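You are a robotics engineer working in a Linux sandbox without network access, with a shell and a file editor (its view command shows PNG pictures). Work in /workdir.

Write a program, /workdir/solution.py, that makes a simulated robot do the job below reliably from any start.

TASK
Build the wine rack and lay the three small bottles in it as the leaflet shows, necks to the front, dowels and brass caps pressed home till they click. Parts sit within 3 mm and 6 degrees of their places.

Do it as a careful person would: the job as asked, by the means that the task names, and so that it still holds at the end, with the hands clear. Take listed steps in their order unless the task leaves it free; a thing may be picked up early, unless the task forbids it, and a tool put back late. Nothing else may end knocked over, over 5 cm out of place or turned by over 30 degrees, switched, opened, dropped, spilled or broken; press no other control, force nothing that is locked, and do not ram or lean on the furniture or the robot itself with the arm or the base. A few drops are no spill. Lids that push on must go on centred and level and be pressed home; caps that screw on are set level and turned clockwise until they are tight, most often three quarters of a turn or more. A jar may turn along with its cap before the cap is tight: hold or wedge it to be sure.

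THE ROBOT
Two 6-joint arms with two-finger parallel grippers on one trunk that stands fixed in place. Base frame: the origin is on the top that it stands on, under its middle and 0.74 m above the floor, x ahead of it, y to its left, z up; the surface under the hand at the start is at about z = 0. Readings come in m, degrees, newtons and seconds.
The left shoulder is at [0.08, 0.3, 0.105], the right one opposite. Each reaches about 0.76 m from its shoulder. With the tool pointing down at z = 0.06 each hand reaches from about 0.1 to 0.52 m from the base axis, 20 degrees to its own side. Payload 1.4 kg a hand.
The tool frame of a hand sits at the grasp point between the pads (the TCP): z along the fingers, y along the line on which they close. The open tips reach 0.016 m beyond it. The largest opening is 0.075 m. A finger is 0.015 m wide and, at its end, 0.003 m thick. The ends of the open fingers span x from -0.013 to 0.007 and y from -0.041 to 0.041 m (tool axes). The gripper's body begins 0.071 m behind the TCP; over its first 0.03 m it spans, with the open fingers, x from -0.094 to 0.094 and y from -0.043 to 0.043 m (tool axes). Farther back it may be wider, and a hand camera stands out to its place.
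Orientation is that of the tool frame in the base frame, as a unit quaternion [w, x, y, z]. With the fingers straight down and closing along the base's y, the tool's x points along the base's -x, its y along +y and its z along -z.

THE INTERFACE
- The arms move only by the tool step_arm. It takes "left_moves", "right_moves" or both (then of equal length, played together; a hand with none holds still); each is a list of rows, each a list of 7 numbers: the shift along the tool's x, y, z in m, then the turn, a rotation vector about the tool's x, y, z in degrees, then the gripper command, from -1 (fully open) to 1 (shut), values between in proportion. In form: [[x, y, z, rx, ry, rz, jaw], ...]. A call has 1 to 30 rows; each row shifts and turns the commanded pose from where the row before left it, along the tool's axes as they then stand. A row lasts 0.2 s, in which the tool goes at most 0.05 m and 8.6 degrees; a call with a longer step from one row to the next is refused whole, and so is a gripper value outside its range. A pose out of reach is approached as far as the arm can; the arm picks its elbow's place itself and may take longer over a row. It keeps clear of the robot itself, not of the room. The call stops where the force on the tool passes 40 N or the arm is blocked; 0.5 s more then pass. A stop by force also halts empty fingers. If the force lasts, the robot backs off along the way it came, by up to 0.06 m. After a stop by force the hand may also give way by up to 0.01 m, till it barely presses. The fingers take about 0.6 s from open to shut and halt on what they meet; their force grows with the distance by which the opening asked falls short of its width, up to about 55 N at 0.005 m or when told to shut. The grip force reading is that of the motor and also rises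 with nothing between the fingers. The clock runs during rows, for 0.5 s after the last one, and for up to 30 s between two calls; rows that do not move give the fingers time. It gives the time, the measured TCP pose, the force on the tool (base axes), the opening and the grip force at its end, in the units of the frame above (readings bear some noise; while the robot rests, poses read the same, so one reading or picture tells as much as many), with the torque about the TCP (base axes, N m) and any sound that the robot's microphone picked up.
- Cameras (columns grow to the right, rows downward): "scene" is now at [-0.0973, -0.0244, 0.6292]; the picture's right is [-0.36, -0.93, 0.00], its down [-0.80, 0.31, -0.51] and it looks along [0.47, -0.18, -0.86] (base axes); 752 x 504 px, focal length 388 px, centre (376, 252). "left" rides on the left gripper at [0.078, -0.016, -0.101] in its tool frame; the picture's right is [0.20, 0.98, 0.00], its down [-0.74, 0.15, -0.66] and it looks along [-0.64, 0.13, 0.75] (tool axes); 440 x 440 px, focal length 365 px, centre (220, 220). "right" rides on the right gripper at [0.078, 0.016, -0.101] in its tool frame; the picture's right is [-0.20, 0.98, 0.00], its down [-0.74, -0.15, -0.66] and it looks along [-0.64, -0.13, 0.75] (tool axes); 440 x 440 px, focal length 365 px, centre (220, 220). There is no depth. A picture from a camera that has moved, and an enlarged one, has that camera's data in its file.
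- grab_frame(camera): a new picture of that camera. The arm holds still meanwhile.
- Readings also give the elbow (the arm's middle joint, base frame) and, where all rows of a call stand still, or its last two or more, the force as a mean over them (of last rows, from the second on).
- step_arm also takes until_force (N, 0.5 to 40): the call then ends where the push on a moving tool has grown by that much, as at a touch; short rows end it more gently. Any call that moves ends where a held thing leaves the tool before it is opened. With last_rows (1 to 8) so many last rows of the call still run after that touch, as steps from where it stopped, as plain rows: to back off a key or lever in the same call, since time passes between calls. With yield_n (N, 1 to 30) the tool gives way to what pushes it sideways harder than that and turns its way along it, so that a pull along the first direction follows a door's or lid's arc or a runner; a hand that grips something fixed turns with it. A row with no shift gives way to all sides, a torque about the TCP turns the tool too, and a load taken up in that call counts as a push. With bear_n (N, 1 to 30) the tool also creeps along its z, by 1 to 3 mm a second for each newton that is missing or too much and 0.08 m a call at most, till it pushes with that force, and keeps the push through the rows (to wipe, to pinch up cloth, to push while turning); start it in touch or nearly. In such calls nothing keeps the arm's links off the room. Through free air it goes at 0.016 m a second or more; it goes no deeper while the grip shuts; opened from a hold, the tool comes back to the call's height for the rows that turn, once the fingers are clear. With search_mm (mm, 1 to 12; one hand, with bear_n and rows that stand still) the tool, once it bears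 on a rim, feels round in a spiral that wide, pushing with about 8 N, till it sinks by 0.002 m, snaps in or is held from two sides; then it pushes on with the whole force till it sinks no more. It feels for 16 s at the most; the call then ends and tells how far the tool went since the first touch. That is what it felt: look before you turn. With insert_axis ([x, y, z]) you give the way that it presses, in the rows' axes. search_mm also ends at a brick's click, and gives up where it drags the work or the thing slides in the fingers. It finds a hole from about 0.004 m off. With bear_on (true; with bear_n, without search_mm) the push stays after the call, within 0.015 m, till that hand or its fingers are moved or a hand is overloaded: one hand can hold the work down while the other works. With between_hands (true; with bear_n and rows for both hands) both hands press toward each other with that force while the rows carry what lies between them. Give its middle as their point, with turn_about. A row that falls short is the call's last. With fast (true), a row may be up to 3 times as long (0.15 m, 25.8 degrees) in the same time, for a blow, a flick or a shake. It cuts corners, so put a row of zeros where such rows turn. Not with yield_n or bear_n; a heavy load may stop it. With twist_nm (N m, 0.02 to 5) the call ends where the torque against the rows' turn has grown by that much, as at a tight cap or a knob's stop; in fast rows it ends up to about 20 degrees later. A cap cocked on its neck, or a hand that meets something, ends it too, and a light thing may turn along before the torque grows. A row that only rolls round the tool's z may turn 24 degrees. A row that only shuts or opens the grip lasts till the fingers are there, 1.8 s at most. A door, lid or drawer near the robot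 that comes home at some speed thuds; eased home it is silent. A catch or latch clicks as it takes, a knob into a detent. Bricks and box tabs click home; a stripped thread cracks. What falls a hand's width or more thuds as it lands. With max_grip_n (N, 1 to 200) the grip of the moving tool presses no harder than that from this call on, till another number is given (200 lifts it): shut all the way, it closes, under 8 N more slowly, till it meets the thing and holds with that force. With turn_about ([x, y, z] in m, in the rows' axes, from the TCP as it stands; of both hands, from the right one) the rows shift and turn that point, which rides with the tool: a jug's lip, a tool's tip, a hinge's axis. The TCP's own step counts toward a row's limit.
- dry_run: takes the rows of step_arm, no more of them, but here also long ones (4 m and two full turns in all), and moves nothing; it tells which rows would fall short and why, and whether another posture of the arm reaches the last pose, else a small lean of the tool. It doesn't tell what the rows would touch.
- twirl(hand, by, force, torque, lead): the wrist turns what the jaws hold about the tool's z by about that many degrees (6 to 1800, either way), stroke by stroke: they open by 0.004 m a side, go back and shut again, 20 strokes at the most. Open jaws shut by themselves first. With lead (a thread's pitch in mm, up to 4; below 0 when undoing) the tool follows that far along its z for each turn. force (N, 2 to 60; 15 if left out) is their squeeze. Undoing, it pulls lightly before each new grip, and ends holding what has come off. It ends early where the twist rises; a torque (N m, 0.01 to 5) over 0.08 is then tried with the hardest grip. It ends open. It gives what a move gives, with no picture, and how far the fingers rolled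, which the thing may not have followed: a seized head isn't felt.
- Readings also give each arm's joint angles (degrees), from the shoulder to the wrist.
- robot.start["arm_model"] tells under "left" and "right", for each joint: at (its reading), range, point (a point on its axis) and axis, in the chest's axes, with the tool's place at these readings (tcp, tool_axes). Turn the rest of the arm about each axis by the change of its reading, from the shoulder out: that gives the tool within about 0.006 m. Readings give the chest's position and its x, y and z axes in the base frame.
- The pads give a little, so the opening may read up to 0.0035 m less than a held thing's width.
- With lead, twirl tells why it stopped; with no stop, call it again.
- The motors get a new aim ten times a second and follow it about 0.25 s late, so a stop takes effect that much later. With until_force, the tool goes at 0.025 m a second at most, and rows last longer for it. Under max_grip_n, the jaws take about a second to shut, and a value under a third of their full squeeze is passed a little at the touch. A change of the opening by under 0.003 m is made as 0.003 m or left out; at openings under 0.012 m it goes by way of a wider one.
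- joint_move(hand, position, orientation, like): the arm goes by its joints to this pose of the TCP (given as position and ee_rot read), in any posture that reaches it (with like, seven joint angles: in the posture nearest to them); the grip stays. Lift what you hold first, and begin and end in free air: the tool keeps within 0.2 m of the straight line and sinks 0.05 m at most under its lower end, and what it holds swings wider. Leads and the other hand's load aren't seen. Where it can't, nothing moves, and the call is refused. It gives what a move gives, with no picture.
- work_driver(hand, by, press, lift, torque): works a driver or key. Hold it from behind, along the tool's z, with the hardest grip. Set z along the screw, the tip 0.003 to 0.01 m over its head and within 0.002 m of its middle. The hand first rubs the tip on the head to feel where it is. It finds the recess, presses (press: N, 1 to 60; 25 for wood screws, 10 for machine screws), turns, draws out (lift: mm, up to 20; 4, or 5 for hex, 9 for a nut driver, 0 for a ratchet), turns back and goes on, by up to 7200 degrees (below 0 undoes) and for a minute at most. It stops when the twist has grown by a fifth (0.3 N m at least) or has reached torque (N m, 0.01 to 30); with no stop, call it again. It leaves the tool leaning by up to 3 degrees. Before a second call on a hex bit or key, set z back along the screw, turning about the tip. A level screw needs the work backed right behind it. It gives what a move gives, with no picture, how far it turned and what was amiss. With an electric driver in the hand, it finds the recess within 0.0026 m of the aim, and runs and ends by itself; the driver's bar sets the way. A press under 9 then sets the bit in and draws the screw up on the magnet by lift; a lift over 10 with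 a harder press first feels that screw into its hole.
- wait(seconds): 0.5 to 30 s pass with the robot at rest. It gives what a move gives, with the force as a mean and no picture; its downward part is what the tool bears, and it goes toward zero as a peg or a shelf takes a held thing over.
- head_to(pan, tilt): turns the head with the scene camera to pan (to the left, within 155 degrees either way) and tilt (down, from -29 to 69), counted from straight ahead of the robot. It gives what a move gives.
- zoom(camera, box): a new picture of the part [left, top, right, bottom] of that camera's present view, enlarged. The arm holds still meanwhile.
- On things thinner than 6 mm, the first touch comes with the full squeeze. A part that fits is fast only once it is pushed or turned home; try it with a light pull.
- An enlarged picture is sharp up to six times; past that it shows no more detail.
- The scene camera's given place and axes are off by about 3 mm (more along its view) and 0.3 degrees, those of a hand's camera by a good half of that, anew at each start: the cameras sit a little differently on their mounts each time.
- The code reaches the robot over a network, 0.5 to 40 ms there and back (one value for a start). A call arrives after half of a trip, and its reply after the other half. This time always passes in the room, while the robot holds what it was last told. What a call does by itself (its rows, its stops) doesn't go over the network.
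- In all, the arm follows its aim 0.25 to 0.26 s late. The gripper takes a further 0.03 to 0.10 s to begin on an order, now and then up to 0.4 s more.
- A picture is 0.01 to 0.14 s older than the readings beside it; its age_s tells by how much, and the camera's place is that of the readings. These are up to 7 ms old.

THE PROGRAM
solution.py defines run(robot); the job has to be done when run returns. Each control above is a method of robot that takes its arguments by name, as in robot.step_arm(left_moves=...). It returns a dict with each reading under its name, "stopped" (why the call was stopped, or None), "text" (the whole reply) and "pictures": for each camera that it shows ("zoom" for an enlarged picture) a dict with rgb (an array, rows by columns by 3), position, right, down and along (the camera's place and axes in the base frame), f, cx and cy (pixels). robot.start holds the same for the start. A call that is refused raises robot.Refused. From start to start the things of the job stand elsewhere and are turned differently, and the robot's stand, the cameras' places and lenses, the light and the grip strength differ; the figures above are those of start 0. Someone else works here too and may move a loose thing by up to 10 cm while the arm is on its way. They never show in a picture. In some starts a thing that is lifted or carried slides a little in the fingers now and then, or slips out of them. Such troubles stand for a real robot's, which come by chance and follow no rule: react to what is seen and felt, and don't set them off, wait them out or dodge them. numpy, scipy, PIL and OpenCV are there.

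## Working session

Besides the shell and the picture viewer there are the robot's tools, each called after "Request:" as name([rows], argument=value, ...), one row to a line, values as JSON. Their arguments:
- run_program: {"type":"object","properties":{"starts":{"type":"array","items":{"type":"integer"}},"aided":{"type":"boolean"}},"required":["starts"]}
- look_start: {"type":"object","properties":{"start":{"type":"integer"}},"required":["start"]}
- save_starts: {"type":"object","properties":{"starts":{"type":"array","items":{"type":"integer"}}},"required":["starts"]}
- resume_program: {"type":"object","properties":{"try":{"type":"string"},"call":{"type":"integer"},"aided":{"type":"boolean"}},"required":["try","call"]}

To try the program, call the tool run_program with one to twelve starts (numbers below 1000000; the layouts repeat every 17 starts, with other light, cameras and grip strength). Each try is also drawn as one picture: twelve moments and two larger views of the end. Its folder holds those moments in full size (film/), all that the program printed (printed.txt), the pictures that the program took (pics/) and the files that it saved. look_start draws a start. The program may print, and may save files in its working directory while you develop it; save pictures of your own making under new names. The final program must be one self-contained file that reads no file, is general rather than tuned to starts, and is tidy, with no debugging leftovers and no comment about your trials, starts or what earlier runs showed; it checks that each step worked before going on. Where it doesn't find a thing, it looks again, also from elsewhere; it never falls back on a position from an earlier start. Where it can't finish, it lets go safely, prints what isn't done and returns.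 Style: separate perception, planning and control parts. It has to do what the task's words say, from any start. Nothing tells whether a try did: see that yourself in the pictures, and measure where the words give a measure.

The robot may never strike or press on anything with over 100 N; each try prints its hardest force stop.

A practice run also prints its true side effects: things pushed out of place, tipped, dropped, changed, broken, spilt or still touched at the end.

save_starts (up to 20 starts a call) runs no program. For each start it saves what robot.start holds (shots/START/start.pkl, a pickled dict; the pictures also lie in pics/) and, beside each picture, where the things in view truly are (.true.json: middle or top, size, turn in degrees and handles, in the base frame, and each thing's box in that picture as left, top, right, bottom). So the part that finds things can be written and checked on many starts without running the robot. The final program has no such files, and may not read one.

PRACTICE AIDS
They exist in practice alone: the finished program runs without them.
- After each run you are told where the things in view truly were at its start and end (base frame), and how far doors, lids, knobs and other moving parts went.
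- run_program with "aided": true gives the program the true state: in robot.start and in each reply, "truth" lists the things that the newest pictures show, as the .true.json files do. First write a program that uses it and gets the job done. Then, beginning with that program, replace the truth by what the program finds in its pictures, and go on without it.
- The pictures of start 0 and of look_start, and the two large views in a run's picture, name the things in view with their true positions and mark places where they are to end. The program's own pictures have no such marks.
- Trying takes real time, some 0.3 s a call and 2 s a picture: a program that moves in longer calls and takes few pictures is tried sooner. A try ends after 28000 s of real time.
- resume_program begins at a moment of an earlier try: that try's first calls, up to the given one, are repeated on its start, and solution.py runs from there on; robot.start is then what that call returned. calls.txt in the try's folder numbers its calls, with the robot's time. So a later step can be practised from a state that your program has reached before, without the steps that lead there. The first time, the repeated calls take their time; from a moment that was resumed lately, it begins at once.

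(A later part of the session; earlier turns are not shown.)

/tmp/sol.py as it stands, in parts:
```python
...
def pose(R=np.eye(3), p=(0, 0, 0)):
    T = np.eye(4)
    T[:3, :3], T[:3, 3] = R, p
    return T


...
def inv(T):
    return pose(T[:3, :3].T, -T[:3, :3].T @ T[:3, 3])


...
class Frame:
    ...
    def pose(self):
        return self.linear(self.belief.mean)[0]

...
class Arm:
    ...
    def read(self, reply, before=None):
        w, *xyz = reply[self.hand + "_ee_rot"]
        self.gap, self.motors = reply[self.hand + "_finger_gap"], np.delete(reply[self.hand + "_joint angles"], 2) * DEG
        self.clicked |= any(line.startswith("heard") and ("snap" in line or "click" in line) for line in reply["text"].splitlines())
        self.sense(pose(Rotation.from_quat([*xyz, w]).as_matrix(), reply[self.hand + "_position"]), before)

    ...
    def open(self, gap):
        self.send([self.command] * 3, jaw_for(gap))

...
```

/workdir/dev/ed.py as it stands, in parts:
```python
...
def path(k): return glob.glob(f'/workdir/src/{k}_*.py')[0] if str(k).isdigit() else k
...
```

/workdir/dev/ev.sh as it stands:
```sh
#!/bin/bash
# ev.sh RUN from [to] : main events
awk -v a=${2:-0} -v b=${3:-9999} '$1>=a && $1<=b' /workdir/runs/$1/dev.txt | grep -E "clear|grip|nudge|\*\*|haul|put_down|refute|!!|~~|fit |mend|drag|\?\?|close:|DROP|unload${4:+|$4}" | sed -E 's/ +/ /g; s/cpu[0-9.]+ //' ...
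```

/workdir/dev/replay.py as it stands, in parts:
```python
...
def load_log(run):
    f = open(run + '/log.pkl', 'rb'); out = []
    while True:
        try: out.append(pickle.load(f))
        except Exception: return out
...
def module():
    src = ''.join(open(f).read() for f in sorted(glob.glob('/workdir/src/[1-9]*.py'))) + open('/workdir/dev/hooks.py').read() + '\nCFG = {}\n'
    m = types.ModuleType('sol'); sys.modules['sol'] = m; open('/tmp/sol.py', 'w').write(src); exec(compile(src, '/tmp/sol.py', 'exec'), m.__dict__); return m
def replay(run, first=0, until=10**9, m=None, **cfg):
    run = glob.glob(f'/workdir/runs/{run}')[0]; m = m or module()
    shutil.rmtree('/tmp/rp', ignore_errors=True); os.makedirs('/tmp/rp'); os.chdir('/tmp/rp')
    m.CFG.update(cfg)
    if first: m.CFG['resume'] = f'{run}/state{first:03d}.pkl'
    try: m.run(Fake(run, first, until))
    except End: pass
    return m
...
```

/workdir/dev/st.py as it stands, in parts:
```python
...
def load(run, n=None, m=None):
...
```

Request:
run_program(starts=[505,506,507,508,509,523,540,510,511,512,513,514], aided=false)

```text
start 505: the program ran to its end; ended at 880 s after 650 calls; force stops 0; side effects: none; picture: runs/033_start505/film.png
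truly, at the start (base frame, m): limestone plinth middle [0.279, -0.15, 0.008], turned -27.0 degrees; rack post middle [0.213, 0.218, 0.051], turned -90.0 degrees; rack post middle [0.195, 0.139, 0.051], turned -104.0 degrees; rack post middle [0.213, 0.094, 0.051], turned -90.0 degrees; rack post middle [0.213, 0.032, 0.051], turned -90.0 degrees; two bottle back rail middle [0.263, 0.125, 0.019], turned -90.0 degrees; two bottle neck rail middle [0.311, 0.125, 0.025], turned -90.0 degrees; one bottle back rail middle [0.359, 0.125, 0.019], turned -90.0 degrees; one bottle neck rail middle [0.409, 0.188, 0.025], turned 92.0 degrees; small merlot bottle middle [0.307, -0.421, 0.043], turned -88.0 degrees; small rose bottle middle [0.31, -0.501, 0.043], turned -88.0 degrees; small chardonnay bottle middle [0.305, -0.341, 0.043], turned -88.0 degrees; beech dowel middle [0.162, 0.218, 0.035], turned -90.0 degrees; beech dowel middle [0.09, 0.148, 0.006], turned 168.0 degrees; beech dowel middle [0.162, 0.094, 0.035], turned -90.0 degrees; brass post cap middle [0.137, -0.446, 0.02], turned 133.0 degrees
truly, at the end (base frame, m): limestone plinth middle [0.236, -0.149, 0.008], turned 89.0 degrees; rack post middle [0.175, -0.243, 0.078], turned 179.0 degrees; rack post middle [0.296, -0.244, 0.078], turned -179.0 degrees; rack post middle [0.177, -0.053, 0.078], turned -119.0 degrees; rack post middle [0.296, -0.055, 0.078], turned -106.0 degrees; two bottle back rail middle [0.296, -0.149, 0.026], turned -90.0 degrees; two bottle neck rail middle [0.176, -0.148, 0.032], turned -91.0 degrees; one bottle back rail middle [0.296, -0.149, 0.096], turned -90.0 degrees; one bottle neck rail middle [0.176, -0.148, 0.102], turned 89.0 degrees; small merlot bottle middle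 [0.236, -0.149, 0.12], turned -91.0 degrees; small rose bottle middle [0.236, -0.112, 0.05], turned -90.0 degrees; small chardonnay bottle middle [0.235, -0.186, 0.05], turned -90.0 degrees; brass post cap middle [0.296, -0.055, 0.117], turned 105.0 degrees; brass post cap middle [0.177, -0.053, 0.117], turned -88.0 degrees; brass post cap middle [0.296, -0.244, 0.117], turned -107.0 degrees; brass post cap middle [0.175, -0.243, 0.117], turned -13.0 degrees
Trouble: the cap is not where it was.
done 19 troubles 1 t 880.2 cpu 98 MB 540

start 506: the program ran to its end; ended at 864 s after 639 calls; force stops 0; side effects: none; picture: runs/033_start506/film.png
truly, at the start (base frame, m): limestone plinth middle [0.295, -0.149, 0.008], turned 163.0 degrees; rack post middle [0.263, 0.218, 0.051], turned -90.0 degrees; rack post middle [0.263, 0.156, 0.051], turned -90.0 degrees; rack post middle [0.25, 0.098, 0.051], turned 153.0 degrees; rack post middle [0.255, 0.002, 0.051], turned 43.0 degrees; two bottle back rail middle [0.313, 0.125, 0.019], turned -90.0 degrees; two bottle neck rail middle [0.361, 0.125, 0.025], turned -90.0 degrees; one bottle back rail middle [0.409, 0.125, 0.019], turned -90.0 degrees; one bottle neck rail middle [0.457, 0.125, 0.025], turned -90.0 degrees; small merlot bottle middle [0.375, -0.425, 0.043], turned -90.0 degrees; small rose bottle middle [0.375, -0.505, 0.043], turned -90.0 degrees; small chardonnay bottle middle [0.375, -0.345, 0.043], turned -90.0 degrees; beech dowel middle [0.232, 0.232, 0.015], turned 5.0 degrees; brass post cap middle [0.204, -0.336, 0.02], turned -71.0 degrees; beech dowel middle [0.212, 0.156, 0.035], turned -90.0 degrees; beech dowel middle [0.212, 0.094, 0.035], turned -90.0 degrees
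truly, at the end (base frame, m): limestone plinth middle [0.295, -0.15, 0.008], turned -91.0 degrees; rack post middle [0.234, -0.243, 0.078], turned 165.0 degrees; rack post middle [0.355, -0.245, 0.078], turned -167.0 degrees; rack post middle [0.236, -0.053, 0.078], turned 154.0 degrees; rack post middle [0.356, -0.056, 0.078], turned 28.0 degrees; two bottle back rail middle [0.356, -0.151, 0.026], turned -91.0 degrees; two bottle neck rail middle [0.235, -0.149, 0.032], turned -91.0 degrees; one bottle back rail middle [0.355, -0.151, 0.096], turned -90.0 degrees; one bottle neck rail middle [0.235, -0.148, 0.102], turned -91.0 degrees; small merlot bottle middle [0.295, -0.149, 0.12], turned -91.0 degrees; small rose bottle middle [0.295, -0.113, 0.05], turned -91.0 degrees; small chardonnay bottle middle [0.295, -0.187, 0.05], turned -91.0 degrees; brass post cap middle [0.356, -0.056, 0.117], turned 35.0 degrees; brass post cap middle [0.236, -0.054, 0.117], turned 29.0 degrees; brass post cap middle [0.355, -0.245, 0.117], turned -30.0 degrees; brass post cap middle [0.234, -0.243, 0.117], turned 45.0 degrees
done 19 troubles 0 t 863.9 cpu 90 MB 579

start 507: the program ran to its end; ended at 1029 s after 766 calls; force stops 0; side effects: none; picture: runs/033_start507/film.png
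truly, at the start (base frame, m): limestone plinth middle [0.212, -0.144, 0.008], turned 7.0 degrees; rack post middle [0.263, 0.218, 0.051], turned -90.0 degrees; rack post middle [0.261, 0.18, 0.051], turned -98.0 degrees; rack post middle [0.263, 0.094, 0.051], turned -90.0 degrees; rack post middle [0.193, -0.051, 0.019], turned -173.0 degrees; two bottle back rail middle [0.313, 0.125, 0.019], turned -90.0 degrees; two bottle neck rail middle [0.361, 0.125, 0.025], turned -90.0 degrees; one bottle back rail middle [0.409, 0.125, 0.019], turned -90.0 degrees; one bottle neck rail middle [0.457, 0.125, 0.025], turned -90.0 degrees; small merlot bottle middle [0.375, -0.425, 0.043], turned -90.0 degrees; small chardonnay bottle middle [0.375, -0.345, 0.043], turned -90.0 degrees; beech dowel middle [0.212, 0.218, 0.035], turned -90.0 degrees; brass post cap middle [0.223, -0.332, 0.02], turned -90.0 degrees; beech dowel middle [0.18, 0.14, 0.006], turned 176.0 degrees; beech dowel middle [0.212, 0.094, 0.035], turned -90.0 degrees; beech dowel middle [0.212, 0.032, 0.035], turned -90.0 degrees
truly, at the end (base frame, m): limestone plinth middle [0.296, -0.15, 0.008], turned 89.0 degrees; rack post middle [0.236, -0.244, 0.078], turned 179.0 degrees; rack post middle [0.238, -0.054, 0.078], turned -112.0 degrees; rack post middle [0.356, -0.246, 0.078], turned 180.0 degrees; rack post middle [0.358, -0.055, 0.078], turned 44.0 degrees; two bottle back rail middle [0.357, -0.15, 0.026], turned -91.0 degrees; two bottle neck rail middle [0.237, -0.149, 0.032], turned -91.0 degrees; one bottle back rail middle [0.357, -0.15, 0.096], turned -91.0 degrees; one bottle neck rail middle [0.236, -0.149, 0.102], turned -91.0 degrees; small merlot bottle middle [0.297, -0.15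, 0.12], turned -91.0 degrees; small rose bottle middle [0.296, -0.113, 0.05], turned -91.0 degrees; small chardonnay bottle middle [0.297, -0.187, 0.05], turned -91.0 degrees; brass post cap middle [0.358, -0.055, 0.117], turned 2.0 degrees; brass post cap middle [0.356, -0.246, 0.117], turned -15.0 degrees; brass post cap middle [0.238, -0.054, 0.117], turned 15.0 degrees; brass post cap middle [0.235, -0.244, 0.117], turned 15.0 degrees
Trouble: the cap is not where it was.
done 19 troubles 1 t 1028.9 cpu 115 MB 515

start 508: the program ran to its end; ended at 795 s after 590 calls; force stops 0; side effects: none; picture: runs/033_start508/film.png
truly, at the start (base frame, m): limestone plinth middle [0.365, -0.157, 0.008], turned 102.0 degrees; rack post middle [0.268, 0.199, 0.051], turned 33.0 degrees; rack post middle [0.263, 0.156, 0.051], turned -90.0 degrees; rack post middle [0.175, 0.084, 0.042], turned -72.0 degrees; rack post middle [0.245, 0.045, 0.051], turned -53.0 degrees; two bottle back rail middle [0.313, 0.125, 0.019], turned -90.0 degrees; two bottle neck rail middle [0.361, 0.125, 0.025], turned -90.0 degrees; one bottle back rail middle [0.409, 0.125, 0.019], turned -90.0 degrees; one bottle neck rail middle [0.457, 0.125, 0.025], turned -90.0 degrees; small merlot bottle middle [0.375, -0.425, 0.043], turned -90.0 degrees; small chardonnay bottle middle [0.375, -0.345, 0.043], turned -90.0 degrees; beech dowel middle [0.212, 0.218, 0.035], turned -90.0 degrees; brass post cap middle [0.223, -0.332, 0.02], turned -90.0 degrees; beech dowel middle [0.212, 0.156, 0.035], turned -90.0 degrees; beech dowel middle [0.212, 0.094, 0.035], turned -90.0 degrees; beech dowel middle [0.239, -0.027, 0.006], turned 126.0 degrees
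truly, at the end (base frame, m): limestone plinth middle [0.292, -0.15, 0.008], turned 91.0 degrees; rack post middle [0.234, -0.247, 0.078], turned -41.0 degrees; rack post middle [0.229, -0.056, 0.078], turned -105.0 degrees; rack post middle [0.353, -0.243, 0.078], turned -147.0 degrees; rack post middle [0.35, -0.053, 0.078], turned -83.0 degrees; two bottle back rail middle [0.352, -0.148, 0.026], turned -89.0 degrees; two bottle neck rail middle [0.232, -0.152, 0.032], turned -89.0 degrees; one bottle back rail middle [0.351, -0.148, 0.096], turned -89.0 degrees; one bottle neck rail middle [0.232, -0.152, 0.102], turned -88.0 degrees; small merlot bottle middle [0.292, -0.15, 0.12], turned -88.0 degrees; small rose bottle middle [0.291, -0.113, 0.05], turned -88.0 degrees; small chardonnay bottle middle [0.293, -0.187, 0.05], turned -88.0 degrees; brass post cap middle [0.35, -0.053, 0.117], turned -15.0 degrees; brass post cap middle [0.353, -0.243, 0.117], turned -15.0 degrees; brass post cap middle [0.229, -0.056, 0.117], turned 15.0 degrees; brass post cap middle [0.234, -0.247, 0.117], turned 153.0 degrees
done 19 troubles 0 t 795.5 cpu 81 MB 474

start 509: the program ran to its end; ended at 878 s after 676 calls; force stops 0; side effects: none; picture: runs/033_start509/film.png
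truly, at the start (base frame, m): limestone plinth middle [0.218, -0.129, 0.008], turned 171.0 degrees; rack post middle [0.263, 0.189, 0.051], turned 73.0 degrees; rack post middle [0.177, 0.14, 0.042], turned 111.0 degrees; rack post middle [0.176, 0.093, 0.042], turned 36.0 degrees; rack post middle [0.263, 0.032, 0.051], turned -90.0 degrees; two bottle back rail middle [0.313, 0.125, 0.019], turned -90.0 degrees; two bottle neck rail middle [0.361, 0.125, 0.025], turned -90.0 degrees; one bottle back rail middle [0.409, 0.125, 0.019], turned -90.0 degrees; one bottle neck rail middle [0.457, 0.125, 0.025], turned -90.0 degrees; small merlot bottle middle [0.375, -0.425, 0.043], turned -90.0 degrees; small chardonnay bottle middle [0.375, -0.345, 0.043], turned -90.0 degrees; beech dowel middle [0.212, 0.218, 0.035], turned -90.0 degrees; brass post cap middle [0.223, -0.332, 0.02], turned -90.0 degrees; beech dowel middle [0.212, 0.156, 0.035], turned -90.0 degrees; beech dowel middle [0.212, 0.094, 0.035], turned -90.0 degrees; beech dowel middle [0.224, 0.007, 0.015], turned 63.0 degrees
truly, at the end (base frame, m): limestone plinth middle [0.295, -0.148, 0.008], turned -92.0 degrees; rack post middle [0.231, -0.241, 0.078], turned -3.0 degrees; rack post middle [0.353, -0.245, 0.078], turned 36.0 degrees; rack post middle [0.237, -0.051, 0.078], turned 21.0 degrees; rack post middle [0.356, -0.055, 0.078], turned -105.0 degrees; two bottle back rail middle [0.355, -0.15, 0.026], turned -91.0 degrees; two bottle neck rail middle [0.235, -0.146, 0.032], turned -92.0 degrees; one bottle back rail middle [0.355, -0.15, 0.096], turned -91.0 degrees; one bottle neck rail middle [0.234, -0.146, 0.102], turned -92.0 degrees; small merlot bottle middle [0.294, -0.148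, 0.12], turned -92.0 degrees; small rose bottle middle [0.297, -0.111, 0.05], turned -92.0 degrees; small chardonnay bottle middle [0.294, -0.185, 0.05], turned -92.0 degrees; brass post cap middle [0.356, -0.055, 0.117], turned 1.0 degrees; brass post cap middle [0.237, -0.051, 0.117], turned 18.0 degrees; brass post cap middle [0.353, -0.245, 0.117], turned 164.0 degrees; brass post cap middle [0.231, -0.241, 0.117], turned 127.0 degrees
done 19 troubles 0 t 878.3 cpu 96 MB 553

start 523: the program ran to its end; ended at 926 s after 688 calls; force stops 0; side effects: none; picture: runs/033_start523/film.png
truly, at the start (base frame, m): limestone plinth middle [0.295, -0.149, 0.008], turned 163.0 degrees; rack post middle [0.263, 0.218, 0.051], turned -90.0 degrees; rack post middle [0.263, 0.156, 0.051], turned -90.0 degrees; rack post middle [0.25, 0.098, 0.051], turned 153.0 degrees; rack post middle [0.255, 0.002, 0.051], turned 43.0 degrees; two bottle back rail middle [0.313, 0.125, 0.019], turned -90.0 degrees; two bottle neck rail middle [0.361, 0.125, 0.025], turned -90.0 degrees; one bottle back rail middle [0.409, 0.125, 0.019], turned -90.0 degrees; one bottle neck rail middle [0.457, 0.125, 0.025], turned -90.0 degrees; small merlot bottle middle [0.375, -0.425, 0.043], turned -90.0 degrees; small chardonnay bottle middle [0.375, -0.345, 0.043], turned -90.0 degrees; beech dowel middle [0.232, 0.232, 0.015], turned 5.0 degrees; brass post cap middle [0.204, -0.336, 0.02], turned -71.0 degrees; beech dowel middle [0.212, 0.156, 0.035], turned -90.0 degrees; beech dowel middle [0.212, 0.094, 0.035], turned -90.0 degrees; beech dowel middle [0.212, 0.032, 0.035], turned -90.0 degrees
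truly, at the end (base frame, m): limestone plinth middle [0.295, -0.149, 0.008], turned -91.0 degrees; rack post middle [0.234, -0.244, 0.078], turned 180.0 degrees; rack post middle [0.355, -0.245, 0.078], turned -165.0 degrees; rack post middle [0.236, -0.053, 0.078], turned 154.0 degrees; rack post middle [0.355, -0.055, 0.078], turned 27.0 degrees; two bottle back rail middle [0.355, -0.149, 0.026], turned -90.0 degrees; two bottle neck rail middle [0.235, -0.149, 0.032], turned -90.0 degrees; one bottle back rail middle [0.356, -0.15, 0.096], turned -90.0 degrees; one bottle neck rail middle [0.235, -0.149, 0.102], turned -91.0 degrees; small merlot bottle middle [0.296, -0.149, 0.12], turned -91.0 degrees; small rose bottle middle [0.295, -0.112, 0.05], turned -90.0 degrees; small chardonnay bottle middle [0.295, -0.186, 0.05], turned -90.0 degrees; brass post cap middle [0.355, -0.055, 0.117], turned 34.0 degrees; brass post cap middle [0.236, -0.053, 0.117], turned 30.0 degrees; brass post cap middle [0.355, -0.245, 0.117], turned -29.0 degrees; brass post cap middle [0.234, -0.244, 0.117], turned 30.0 degrees
Trouble: stopped in row 5 (left hand): the held thing left the tool; the commanded pose is now the measured one.
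done 19 troubles 1 t 926.3 cpu 99 MB 571

start 540: the program ran to its end; ended at 843 s after 609 calls; force stops 0; side effects: none; picture: runs/033_start540/film.png
truly, at the start (base frame, m): limestone plinth middle [0.295, -0.149, 0.008], turned 163.0 degrees; rack post middle [0.263, 0.218, 0.051], turned -90.0 degrees; rack post middle [0.263, 0.156, 0.051], turned -90.0 degrees; rack post middle [0.25, 0.098, 0.051], turned 153.0 degrees; rack post middle [0.255, 0.002, 0.051], turned 43.0 degrees; two bottle back rail middle [0.313, 0.125, 0.019], turned -90.0 degrees; two bottle neck rail middle [0.361, 0.125, 0.025], turned -90.0 degrees; one bottle back rail middle [0.409, 0.125, 0.019], turned -90.0 degrees; one bottle neck rail middle [0.457, 0.125, 0.025], turned -90.0 degrees; small merlot bottle middle [0.375, -0.425, 0.043], turned -90.0 degrees; small rose bottle middle [0.375, -0.505, 0.043], turned -90.0 degrees; small chardonnay bottle middle [0.375, -0.345, 0.043], turned -90.0 degrees; beech dowel middle [0.232, 0.232, 0.015], turned 5.0 degrees; brass post cap middle [0.204, -0.336, 0.02], turned -71.0 degrees; beech dowel middle [0.212, 0.156, 0.035], turned -90.0 degrees; beech dowel middle [0.212, 0.094, 0.035], turned -90.0 degrees
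truly, at the end (base frame, m): limestone plinth middle [0.294, -0.149, 0.008], turned -91.0 degrees; rack post middle [0.232, -0.242, 0.078], turned 164.0 degrees; rack post middle [0.353, -0.244, 0.078], turned -165.0 degrees; rack post middle [0.235, -0.053, 0.078], turned 155.0 degrees; rack post middle [0.354, -0.055, 0.078], turned 28.0 degrees; two bottle back rail middle [0.354, -0.149, 0.026], turned -91.0 degrees; two bottle neck rail middle [0.234, -0.148, 0.032], turned -91.0 degrees; one bottle back rail middle [0.353, -0.149, 0.096], turned -90.0 degrees; one bottle neck rail middle [0.233, -0.147, 0.102], turned -91.0 degrees; small merlot bottle middle [0.293, -0.148, 0.12], turned -91.0 degrees; small rose bottle middle [0.296, -0.112, 0.05], turned -91.0 degrees; small chardonnay bottle middle [0.294, -0.186, 0.05], turned -91.0 degrees; brass post cap middle [0.354, -0.055, 0.117], turned 35.0 degrees; brass post cap middle [0.235, -0.053, 0.117], turned 30.0 degrees; brass post cap middle [0.353, -0.244, 0.117], turned -30.0 degrees; brass post cap middle [0.232, -0.242, 0.117], turned 46.0 degrees
done 19 troubles 0 t 843.1 cpu 88 MB 500

start 510: the program ran to its end; ended at 841 s after 645 calls; force stops 0; side effects: none; picture: runs/033_start510/film.png
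truly, at the start (base frame, m): limestone plinth middle [0.203, -0.131, 0.008], turned -17.0 degrees; rack post middle [0.263, 0.218, 0.051], turned -90.0 degrees; rack post middle [0.263, 0.156, 0.051], turned -90.0 degrees; rack post middle [0.263, 0.094, 0.051], turned -90.0 degrees; rack post middle [0.371, -0.019, 0.042], turned 98.0 degrees; two bottle back rail middle [0.313, 0.125, 0.019], turned -90.0 degrees; two bottle neck rail middle [0.361, 0.125, 0.025], turned -90.0 degrees; one bottle back rail middle [0.409, 0.125, 0.019], turned -90.0 degrees; one bottle neck rail middle [0.457, 0.125, 0.025], turned -90.0 degrees; small merlot bottle middle [0.375, -0.425, 0.043], turned -90.0 degrees; small chardonnay bottle middle [0.375, -0.345, 0.043], turned -90.0 degrees; beech dowel middle [0.212, 0.218, 0.035], turned -90.0 degrees; brass post cap middle [0.206, -0.335, 0.02], turned -15.0 degrees; beech dowel middle [0.212, 0.156, 0.035], turned -90.0 degrees; beech dowel middle [0.212, 0.094, 0.035], turned -90.0 degrees; beech dowel middle [0.212, 0.032, 0.035], turned -90.0 degrees
truly, at the end (base frame, m): limestone plinth middle [0.295, -0.149, 0.008], turned 89.0 degrees; rack post middle [0.233, -0.243, 0.078], turned 178.0 degrees; rack post middle [0.354, -0.246, 0.078], turned 179.0 degrees; rack post middle [0.355, -0.056, 0.078], turned -106.0 degrees; rack post middle [0.237, -0.052, 0.078], turned 143.0 degrees; two bottle back rail middle [0.355, -0.151, 0.026], turned -91.0 degrees; two bottle neck rail middle [0.235, -0.148, 0.032], turned -91.0 degrees; one bottle back rail middle [0.355, -0.151, 0.096], turned -91.0 degrees; one bottle neck rail middle [0.235, -0.148, 0.102], turned -91.0 degrees; small merlot bottle middle [0.295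, -0.15, 0.12], turned -92.0 degrees; small rose bottle middle [0.295, -0.113, 0.05], turned -91.0 degrees; small chardonnay bottle middle [0.294, -0.187, 0.05], turned -91.0 degrees; brass post cap middle [0.355, -0.056, 0.117], turned 75.0 degrees; brass post cap middle [0.237, -0.052, 0.117], turned 30.0 degrees; brass post cap middle [0.354, -0.246, 0.117], turned -30.0 degrees; brass post cap middle [0.232, -0.243, 0.117], turned -43.0 degrees
done 19 troubles 0 t 841.3 cpu 89 MB 584

start 511: the program ran to its end; ended at 851 s after 631 calls; force stops 0; side effects: none; picture: runs/033_start511/film.png
truly, at the start (base frame, m): limestone plinth middle [0.355, -0.158, 0.008], turned -170.0 degrees; rack post middle [0.263, 0.218, 0.051], turned -90.0 degrees; rack post middle [0.248, 0.165, 0.051], turned 100.0 degrees; rack post middle [0.252, 0.113, 0.051], turned 44.0 degrees; rack post middle [0.188, -0.043, 0.042], turned 64.0 degrees; two bottle back rail middle [0.313, 0.125, 0.019], turned -90.0 degrees; two bottle neck rail middle [0.366, 0.114, 0.025], turned -91.0 degrees; one bottle back rail middle [0.409, 0.125, 0.019], turned -90.0 degrees; one bottle neck rail middle [0.474, 0.233, 0.025], turned 97.0 degrees; small merlot bottle middle [0.375, -0.425, 0.043], turned -90.0 degrees; small chardonnay bottle middle [0.375, -0.345, 0.043], turned -90.0 degrees; beech dowel middle [0.212, 0.218, 0.035], turned -90.0 degrees; brass post cap middle [0.223, -0.332, 0.02], turned -90.0 degrees; beech dowel middle [0.212, 0.156, 0.035], turned -90.0 degrees; beech dowel middle [0.212, 0.094, 0.035], turned -90.0 degrees; beech dowel middle [0.194, 0.011, 0.015], turned 22.0 degrees
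truly, at the end (base frame, m): limestone plinth middle [0.295, -0.15, 0.008], turned -91.0 degrees; rack post middle [0.234, -0.244, 0.078], turned 179.0 degrees; rack post middle [0.356, -0.246, 0.078], turned 27.0 degrees; rack post middle [0.236, -0.054, 0.078], turned 29.0 degrees; rack post middle [0.355, -0.056, 0.078], turned 49.0 degrees; two bottle back rail middle [0.356, -0.151, 0.026], turned -90.0 degrees; two bottle neck rail middle [0.236, -0.149, 0.032], turned -91.0 degrees; one bottle back rail middle [0.356, -0.151, 0.096], turned -90.0 degrees; one bottle neck rail middle [0.235, -0.149, 0.102], turned 89.0 degrees; small merlot bottle middle [0.295, -0.15, 0.12], turned -91.0 degrees; small rose bottle middle [0.295, -0.113, 0.05], turned -91.0 degrees; small chardonnay bottle middle [0.296, -0.187, 0.05], turned -91.0 degrees; brass post cap middle [0.355, -0.056, 0.117], turned 0.0 degrees; brass post cap middle [0.236, -0.054, 0.117], turned 30.0 degrees; brass post cap middle [0.356, -0.246, 0.117], turned -30.0 degrees; brass post cap middle [0.234, -0.244, 0.117], turned 45.0 degrees
done 19 troubles 0 t 850.6 cpu 93 MB 563

start 512: the program ran to its end; ended at 846 s after 630 calls; force stops 0; side effects: none; picture: runs/033_start512/film.png
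truly, at the start (base frame, m): limestone plinth middle [0.31, -0.161, 0.008], turned 158.0 degrees; rack post middle [0.263, 0.218, 0.051], turned -90.0 degrees; rack post middle [0.263, 0.156, 0.051], turned -90.0 degrees; rack post middle [0.263, 0.094, 0.051], turned -90.0 degrees; rack post middle [0.265, -0.047, 0.025], turned -10.0 degrees; two bottle back rail middle [0.313, 0.125, 0.019], turned -90.0 degrees; two bottle neck rail middle [0.361, 0.125, 0.025], turned -90.0 degrees; one bottle back rail middle [0.409, 0.125, 0.019], turned -90.0 degrees; one bottle neck rail middle [0.457, 0.125, 0.025], turned -90.0 degrees; small merlot bottle middle [0.375, -0.425, 0.043], turned -90.0 degrees; small chardonnay bottle middle [0.375, -0.345, 0.043], turned -90.0 degrees; beech dowel middle [0.212, 0.218, 0.035], turned -90.0 degrees; brass post cap middle [0.223, -0.332, 0.02], turned -90.0 degrees; beech dowel middle [0.212, 0.156, 0.035], turned -90.0 degrees; beech dowel middle [0.212, 0.094, 0.035], turned -90.0 degrees; beech dowel middle [0.193, -0.035, 0.006], turned 67.0 degrees
truly, at the end (base frame, m): limestone plinth middle [0.296, -0.148, 0.008], turned -91.0 degrees; rack post middle [0.234, -0.242, 0.078], turned 179.0 degrees; rack post middle [0.355, -0.245, 0.078], turned -180.0 degrees; rack post middle [0.356, -0.054, 0.078], turned -106.0 degrees; rack post middle [0.238, -0.052, 0.078], turned -177.0 degrees; two bottle back rail middle [0.356, -0.15, 0.026], turned -91.0 degrees; two bottle neck rail middle [0.236, -0.147, 0.032], turned -91.0 degrees; one bottle back rail middle [0.356, -0.15, 0.096], turned -90.0 degrees; one bottle neck rail middle [0.236, -0.147, 0.102], turned -91.0 degrees; small merlot bottle middle [0.295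, -0.148, 0.12], turned -92.0 degrees; small rose bottle middle [0.297, -0.111, 0.05], turned -91.0 degrees; small chardonnay bottle middle [0.296, -0.185, 0.05], turned -91.0 degrees; brass post cap middle [0.356, -0.054, 0.117], turned 1.0 degrees; brass post cap middle [0.238, -0.052, 0.117], turned 16.0 degrees; brass post cap middle [0.355, -0.245, 0.117], turned -137.0 degrees; brass post cap middle [0.234, -0.242, 0.117], turned -46.0 degrees
Trouble: stopped in row 7 (right hand): the held thing left the tool; the commanded pose is now the measured one.
done 19 troubles 1 t 845.8 cpu 91 MB 521

start 513: the program ran to its end; ended at 789 s after 608 calls; force stops 0; side effects: none; picture: runs/033_start513/film.png
truly, at the start (base frame, m): limestone plinth middle [0.311, -0.185, 0.008], turned -177.0 degrees; rack post middle [0.263, 0.218, 0.051], turned -90.0 degrees; rack post middle [0.262, 0.175, 0.051], turned -124.0 degrees; rack post middle [0.263, 0.094, 0.051], turned -90.0 degrees; rack post middle [0.399, -0.053, 0.042], turned -104.0 degrees; two bottle back rail middle [0.318, 0.218, 0.019], turned 93.0 degrees; two bottle neck rail middle [0.361, 0.125, 0.025], turned -90.0 degrees; one bottle back rail middle [0.409, 0.125, 0.019], turned -90.0 degrees; one bottle neck rail middle [0.463, 0.139, 0.025], turned -96.0 degrees; small merlot bottle middle [0.368, -0.432, 0.043], turned -93.0 degrees; small chardonnay bottle middle [0.373, -0.352, 0.043], turned -93.0 degrees; beech dowel middle [0.212, 0.218, 0.035], turned -90.0 degrees; brass post cap middle [0.222, -0.33, 0.02], turned -93.0 degrees; beech dowel middle [0.212, 0.156, 0.035], turned -90.0 degrees; beech dowel middle [0.212, 0.094, 0.035], turned -90.0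 degrees; beech dowel middle [0.212, 0.032, 0.035], turned -90.0 degrees
truly, at the end (base frame, m): limestone plinth middle [0.291, -0.153, 0.008], turned -92.0 degrees; rack post middle [0.227, -0.245, 0.078], turned 180.0 degrees; rack post middle [0.348, -0.249, 0.078], turned 146.0 degrees; rack post middle [0.353, -0.06, 0.078], turned -105.0 degrees; rack post middle [0.235, -0.055, 0.078], turned -60.0 degrees; two bottle back rail middle [0.35, -0.155, 0.026], turned 88.0 degrees; two bottle neck rail middle [0.231, -0.151, 0.032], turned -92.0 degrees; one bottle back rail middle [0.35, -0.154, 0.096], turned -91.0 degrees; one bottle neck rail middle [0.231, -0.15, 0.102], turned -92.0 degrees; small merlot bottle middle [0.291, -0.152, 0.12], turned -92.0 degrees; small rose bottle middle [0.291, -0.116, 0.05], turned -92.0 degrees; small chardonnay bottle middle [0.289, -0.19, 0.05], turned -92.0 degrees; brass post cap middle [0.353, -0.06, 0.117], turned -18.0 degrees; brass post cap middle [0.235, -0.055, 0.117], turned 12.0 degrees; brass post cap middle [0.348, -0.249, 0.117], turned -33.0 degrees; brass post cap middle [0.227, -0.245, 0.117], turned -78.0 degrees
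done 19 troubles 0 t 788.6 cpu 83 MB 541

start 514: the program ran to its end; ended at 754 s after 571 calls; force stops 0; side effects: none; picture: runs/033_start514/film.png
truly, at the start (base frame, m): limestone plinth middle [0.296, -0.207, 0.008], turned -86.0 degrees; rack post middle [0.257, 0.147, 0.051], turned -87.0 degrees; rack post middle [0.255, 0.089, 0.051], turned 19.0 degrees; rack post middle [0.176, 0.173, 0.042], turned 20.0 degrees; rack post middle [0.241, -0.09, 0.026], turned 70.0 degrees; two bottle back rail middle [0.313, 0.075, 0.019], turned -90.0 degrees; two bottle neck rail middle [0.361, 0.075, 0.025], turned -90.0 degrees; one bottle back rail middle [0.409, 0.075, 0.019], turned -90.0 degrees; one bottle neck rail middle [0.457, 0.075, 0.025], turned -90.0 degrees; small merlot bottle middle [0.375, -0.471, 0.043], turned -89.0 degrees; small rose bottle middle [0.376, -0.551, 0.043], turned -89.0 degrees; small chardonnay bottle middle [0.373, -0.391, 0.043], turned -89.0 degrees; beech dowel middle [0.212, 0.168, 0.035], turned -90.0 degrees; beech dowel middle [0.212, 0.106, 0.035], turned -90.0 degrees; beech dowel middle [0.212, 0.044, 0.035], turned -90.0 degrees; brass post cap middle [0.223, -0.505, 0.02], turned -89.0 degrees
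truly, at the end (base frame, m): limestone plinth middle [0.297, -0.207, 0.008], turned -86.0 degrees; rack post middle [0.229, -0.117, 0.078], turned -133.0 degrees; rack post middle [0.363, -0.297, 0.078], turned -57.0 degrees; rack post middle [0.243, -0.306, 0.078], turned -85.0 degrees; rack post middle [0.349, -0.108, 0.078], turned -65.0 degrees; two bottle back rail middle [0.356, -0.203, 0.026], turned -86.0 degrees; two bottle neck rail middle [0.237, -0.212, 0.032], turned -86.0 degrees; one bottle back rail middle [0.356, -0.203, 0.096], turned -86.0 degrees; one bottle neck rail middle [0.236, -0.211, 0.102], turned -86.0 degrees; small merlot bottle middle [0.295, -0.207, 0.12], turned -86.0 degrees; small rose bottle middle [0.295, -0.17, 0.05], turned -86.0 degrees; small chardonnay bottle middle [0.298, -0.244, 0.05], turned -86.0 degrees; brass post cap middle [0.349, -0.108, 0.117], turned 164.0 degrees; brass post cap middle [0.363, -0.297, 0.117], turned -43.0 degrees; brass post cap middle [0.229, -0.117, 0.117], turned 16.0 degrees; brass post cap middle [0.243, -0.306, 0.117], turned -74.0 degrees
done 19 troubles 0 t 754.4 cpu 81 MB 571
```

```bash
cd /workdir; ls runs/033_start505 | grep -v -E '^(v|state)[0-9]'; ls runs/033_start505/film; for s in 505 507 523 512; do echo == $s; n=$(grep -E '\*\*' runs/033_start$s/dev.txt | head -1 | cut -d' ' -f1); dev/ev.sh 033_start$s $((n-14)) $((n+45)) 'survey:|inspect'; done
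```

```text
calls.txt
dev.txt
film
film.png
log.pkl
pics
printed.txt
solution.py
start.pkl
00_0s.png
01_61s.png
02_85s.png
03_125s.png
04_176s.png
05_225s.png
06_310s.png
07_384s.png
08_526s.png
09_720s.png
10_799s.png
11_880s.png
== 505
485 657s grip cap0[ 155 -337 19] hold(right lean 0 x 0 z 18 slack 7 cost 4.8 head -60 roll 0)
491 670s ~~ refit cap0 loose 0.02 [0. 0. 0.] [0. 0. 0.]
491 670s refute cap0[ 155 -337 19]
491 670s ** the cap is not where it was
506 689s survey: lost [] 
506 689s grip cap0[ 211 -399 19] hold(right lean -14 x 0 z 19 slack 4 cost 4.1 head 90 roll 0)
516 704s close: F [-6.4 1.4 0.9] gap 19.5 tool [ 212.9 -401. 28. ]
518 706s fit right place(cap -95 60)
529 724s !! heard: snap
533 728s grip cap2[ 143 -381 19] hold(right lean -14 x 0 z 19 slack 9 cost 1.4 head 15 roll 0)
== 507
609 831s grip cap2[ 227 -338 19] hold(right lean 14 x 0 z 19 slack 9 cost 0.4 head -44 roll 0)
615 841s ~~ refit cap2 loose 0.02 [0. 0. 0.] [0. 0. 0.]
615 841s refute cap2[ 227 -338 19]
615 841s ** the cap is not where it was
629 858s survey: lost [] 
629 858s grip cap2[ 259 -389 19] hold(right lean 25 x 0 z 19 slack 9 cost 1.0 head -29 roll 0)
635 866s close: F [1.4 0.7 4.5] gap 19.6 tool [ 259.1 -389.3 27. ]
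637 868s fit right place(cap -95 60)
648 882s !! heard: snap
652 886s grip cap1[ 227 -400 19] hold(right lean 14 x 0 z 19 slack 9 cost 0.3 head -59 roll 0)
658 896s close: F [ 0.3 -2. 5.1] gap 19.6 tool [ 227.9 -399.8 28.2]
660 898s fit right place(cap 95 60)
== 523
289 406s grip low_neck[365 124 25] hold(left lean 20 x 0 z 19 slack 9 cost 0.7 head -89 roll 0)
298 423s close: F [-1.7 -1.6 4.7] gap 23.3 tool [364.5 123.9 27.6]
300 425s fit left place(low neck rail 0 -60)
302 429s !! stopped stopped in row 5 (left hand): the held thing left the tool; the commanded pose is now the measured one
302 429s ** stopped in row 5 (left hand): the held thing left the tool; the commanded pose is now the measured one
323 453s survey: lost [] 
323 453s grip low_neck[364 90 25] hold(right lean 20 x 0 z 19 slack 9 cost 1.0 head 89 roll 0)
329 463s close: F [-2.8 -0.8 3.6] gap 23.7 tool [363.6 90. 27.5]
331 465s fit right place(low neck rail 0 -60)
== 512
415 567s grip top_back[410 125 19] hold(right lean 29 x -34 z 19 slack 9 cost 2.4 head 90 roll 0)
424 581s close: F [0. 1. 4.9] gap 23.5 tool [409.9 91.4 28.1]
425 583s !! stopped stopped in row 7 (right hand): the held thing left the tool; the commanded pose is now the measured one
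425 583s ** stopped in row 7 (right hand): the held thing left the tool; the commanded pose is now the measured one
442 607s survey: lost [] 
442 607s grip top_back[410 121 19] hold(left lean 29 x -34 z 19 slack 7 cost 1.4 head -91 roll 0)
449 618s close: F [-0.7 1.9 3.7] gap 23.5 tool [411. 154.7 28.6]
451 620s fit left place(top back rail 0 60)
455 625s ~~ refit top_back held 0.63 [-0.1 -0.4 0.9] [ 0.1 0.5 -0.1]
458 628s ~~ refit top_back held 0.89 [ 0.1 0.6 -2.6] [-0. 1. 0.1]
470 643s grip top_neck[458 125 25] hold(left lean 20 x -24 z 19 slack 9 cost 1.1 head -90 roll 0)
```

```bash
cd /workdir/dev; cat > fin.py <<'E'
"""fin.py GLOB...: true end errors (mm, plinth frame) from aided runs' last truth; and believed errors"""
import sys,glob,os,numpy as np,replay,st
m=replay.module();A=[]
for d in sorted(sum((glob.glob('/workdir/runs/'+g) for g in sys.argv[1:]),[])):
    if not os.path.exists(d+'/printed.txt') or 'done 19' not in open(d+'/printed.txt').read(): continue
    log=replay.load_log(d);last={}
    gs=[e for e in log if e[1]=='grab_frame' and e[2]['camera']=='scene']
    T=gs[-1][3].get('truth')
    _,job=st.load(os.path.basename(d),None,m);b=job.bench
    bel={p.kind:(m.inv(b.plinth.pose)@p.part.pose)[:3,3]-p.local[:3,3] for s in b.steps for p in s if p.kind in m.BOTTLES}
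    out='bel '+' '.join('%+.1f'%(bel[k][1]*1e3) for k in m.BOTTLES)
    if T:
        posts=np.array([q['centre'] for q in T if q['name']=='rack post']);pl=[q for q in T if 'plinth' in q['name']]
        if len(posts)==4 and pl:
            c=(posts.mean(0)*2+np.array(pl[0]['centre']))/3;y=b.plinth.pose[:3,1];x=b.plinth.pose[:3,0];row=[]
            for k,xx in zip(m.BOTTLES,(-.037,.037,0)):
                q=[q for q in T if k in q['name']]
                row.append((np.array(q[0]['centre'])-c)@y*1e3 if q else np.nan)
            out+='  true '+' '.join('%+.1f'%v for v in row);A.append(row+[bel[k][1]*1e3 for k in m.BOTTLES])
    print(os.path.basename(d),out)
A=np.array(A)
if len(A): print('true mean',np.nanmean(A[:,:3],0).round(2),'sd',np.nanstd(A[:,:3],0).round(2),'true-bel mean',np.nanmean(A[:,:3]-A[:,3:],0).round(2),'sd',np.nanstd(A[:,:3]-A[:,3:],0).round(2))
E
python fin.py '030*' '031*' '032*' '033*'
```

```text
030_start255 bel -0.2 +0.2 +0.3  true +0.3 +0.4 +1.3
030_start256 bel -0.6 +1.0 -1.0  true -0.5 +1.1 -0.6
030_start257 bel -2.0 +0.1 -0.4  true -1.3 -0.3 +0.7
030_start258 bel +0.3 +1.3 -1.3  true +0.6 +1.5 -1.0
030_start259 bel -0.4 +0.1 -1.2  true +0.6 +0.4 -0.4
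030_start261 bel -1.0 -0.6 -0.7  true -0.2 -0.2 +0.9
030_start263 bel -0.7 -0.6 -0.8  true -0.7 +0.3 -1.1
031_start459 bel -0.1 -0.5 -0.2  true -0.6 -0.5 +0.6
031_start460 bel -0.5 +0.0 +0.0  true +0.4 +0.9 +0.8
031_start461 bel -1.6 +0.6 -1.5  true -1.2 +1.2 -0.9
031_start462 bel -1.4 +0.1 -0.3  true -0.7 +0.4 +0.8
031_start463 bel -1.4 -1.5 -1.6  true -0.8 -1.6 -0.6
031_start464 bel +0.8 -0.3 -0.2  true +0.9 -0.2 +0.4
031_start465 bel -1.4 +0.2 -0.9  true -1.0 +0.0 -1.0
031_start466 bel -1.7 +1.2 -1.9  true -1.2 +1.9 -2.1
031_start467 bel +0.5 -0.7 -1.5  true +1.0 -0.1 -0.9
031_start468 bel +0.5 -0.6 -1.0  true +0.8 -1.2 -1.1
031_start469 bel -1.5 +0.0 -0.6  true -1.4 +0.7 -0.2
031_start470 bel +0.5 +0.4 -0.1  true +0.5 +0.5 +1.1
032_start471 bel -0.5 -0.0 +0.0  true -0.0 +0.4 +1.2
032_start474 bel -0.9 +0.5 +0.2  true -0.5 +1.1 +1.9
032_start475 bel -1.0 -1.2 -0.1  true +0.5 +0.1 +1.4
032_start480 bel -1.1 -1.3 -0.9  true -0.6 -1.1 -0.4
033_start505 bel -0.4 -0.4 -0.5
033_start506 bel -1.5 -0.3 -0.8
033_start507 bel -1.0 +0.5 +0.1
033_start508 bel -0.0 -0.2 -0.7
033_start509 bel -0.0 +0.4 -1.4
033_start510 bel -1.2 -0.8 -0.5
033_start511 bel -0.9 +0.7 -1.2
033_start512 bel +0.1 +0.2 -1.2
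033_start513 bel -1.8 -1.1 -0.4
033_start514 bel +0.7 -1.4 -1.7
033_start523 bel -0.9 +0.4 +0.0
033_start540 bel +0.2 -0.4 -1.8
true mean [-0.2  0.3  0. ] sd [0.8 0.8 1. ] true-bel mean [0.4 0.3 0.7] sd [0.4 0.4 0.5]
```

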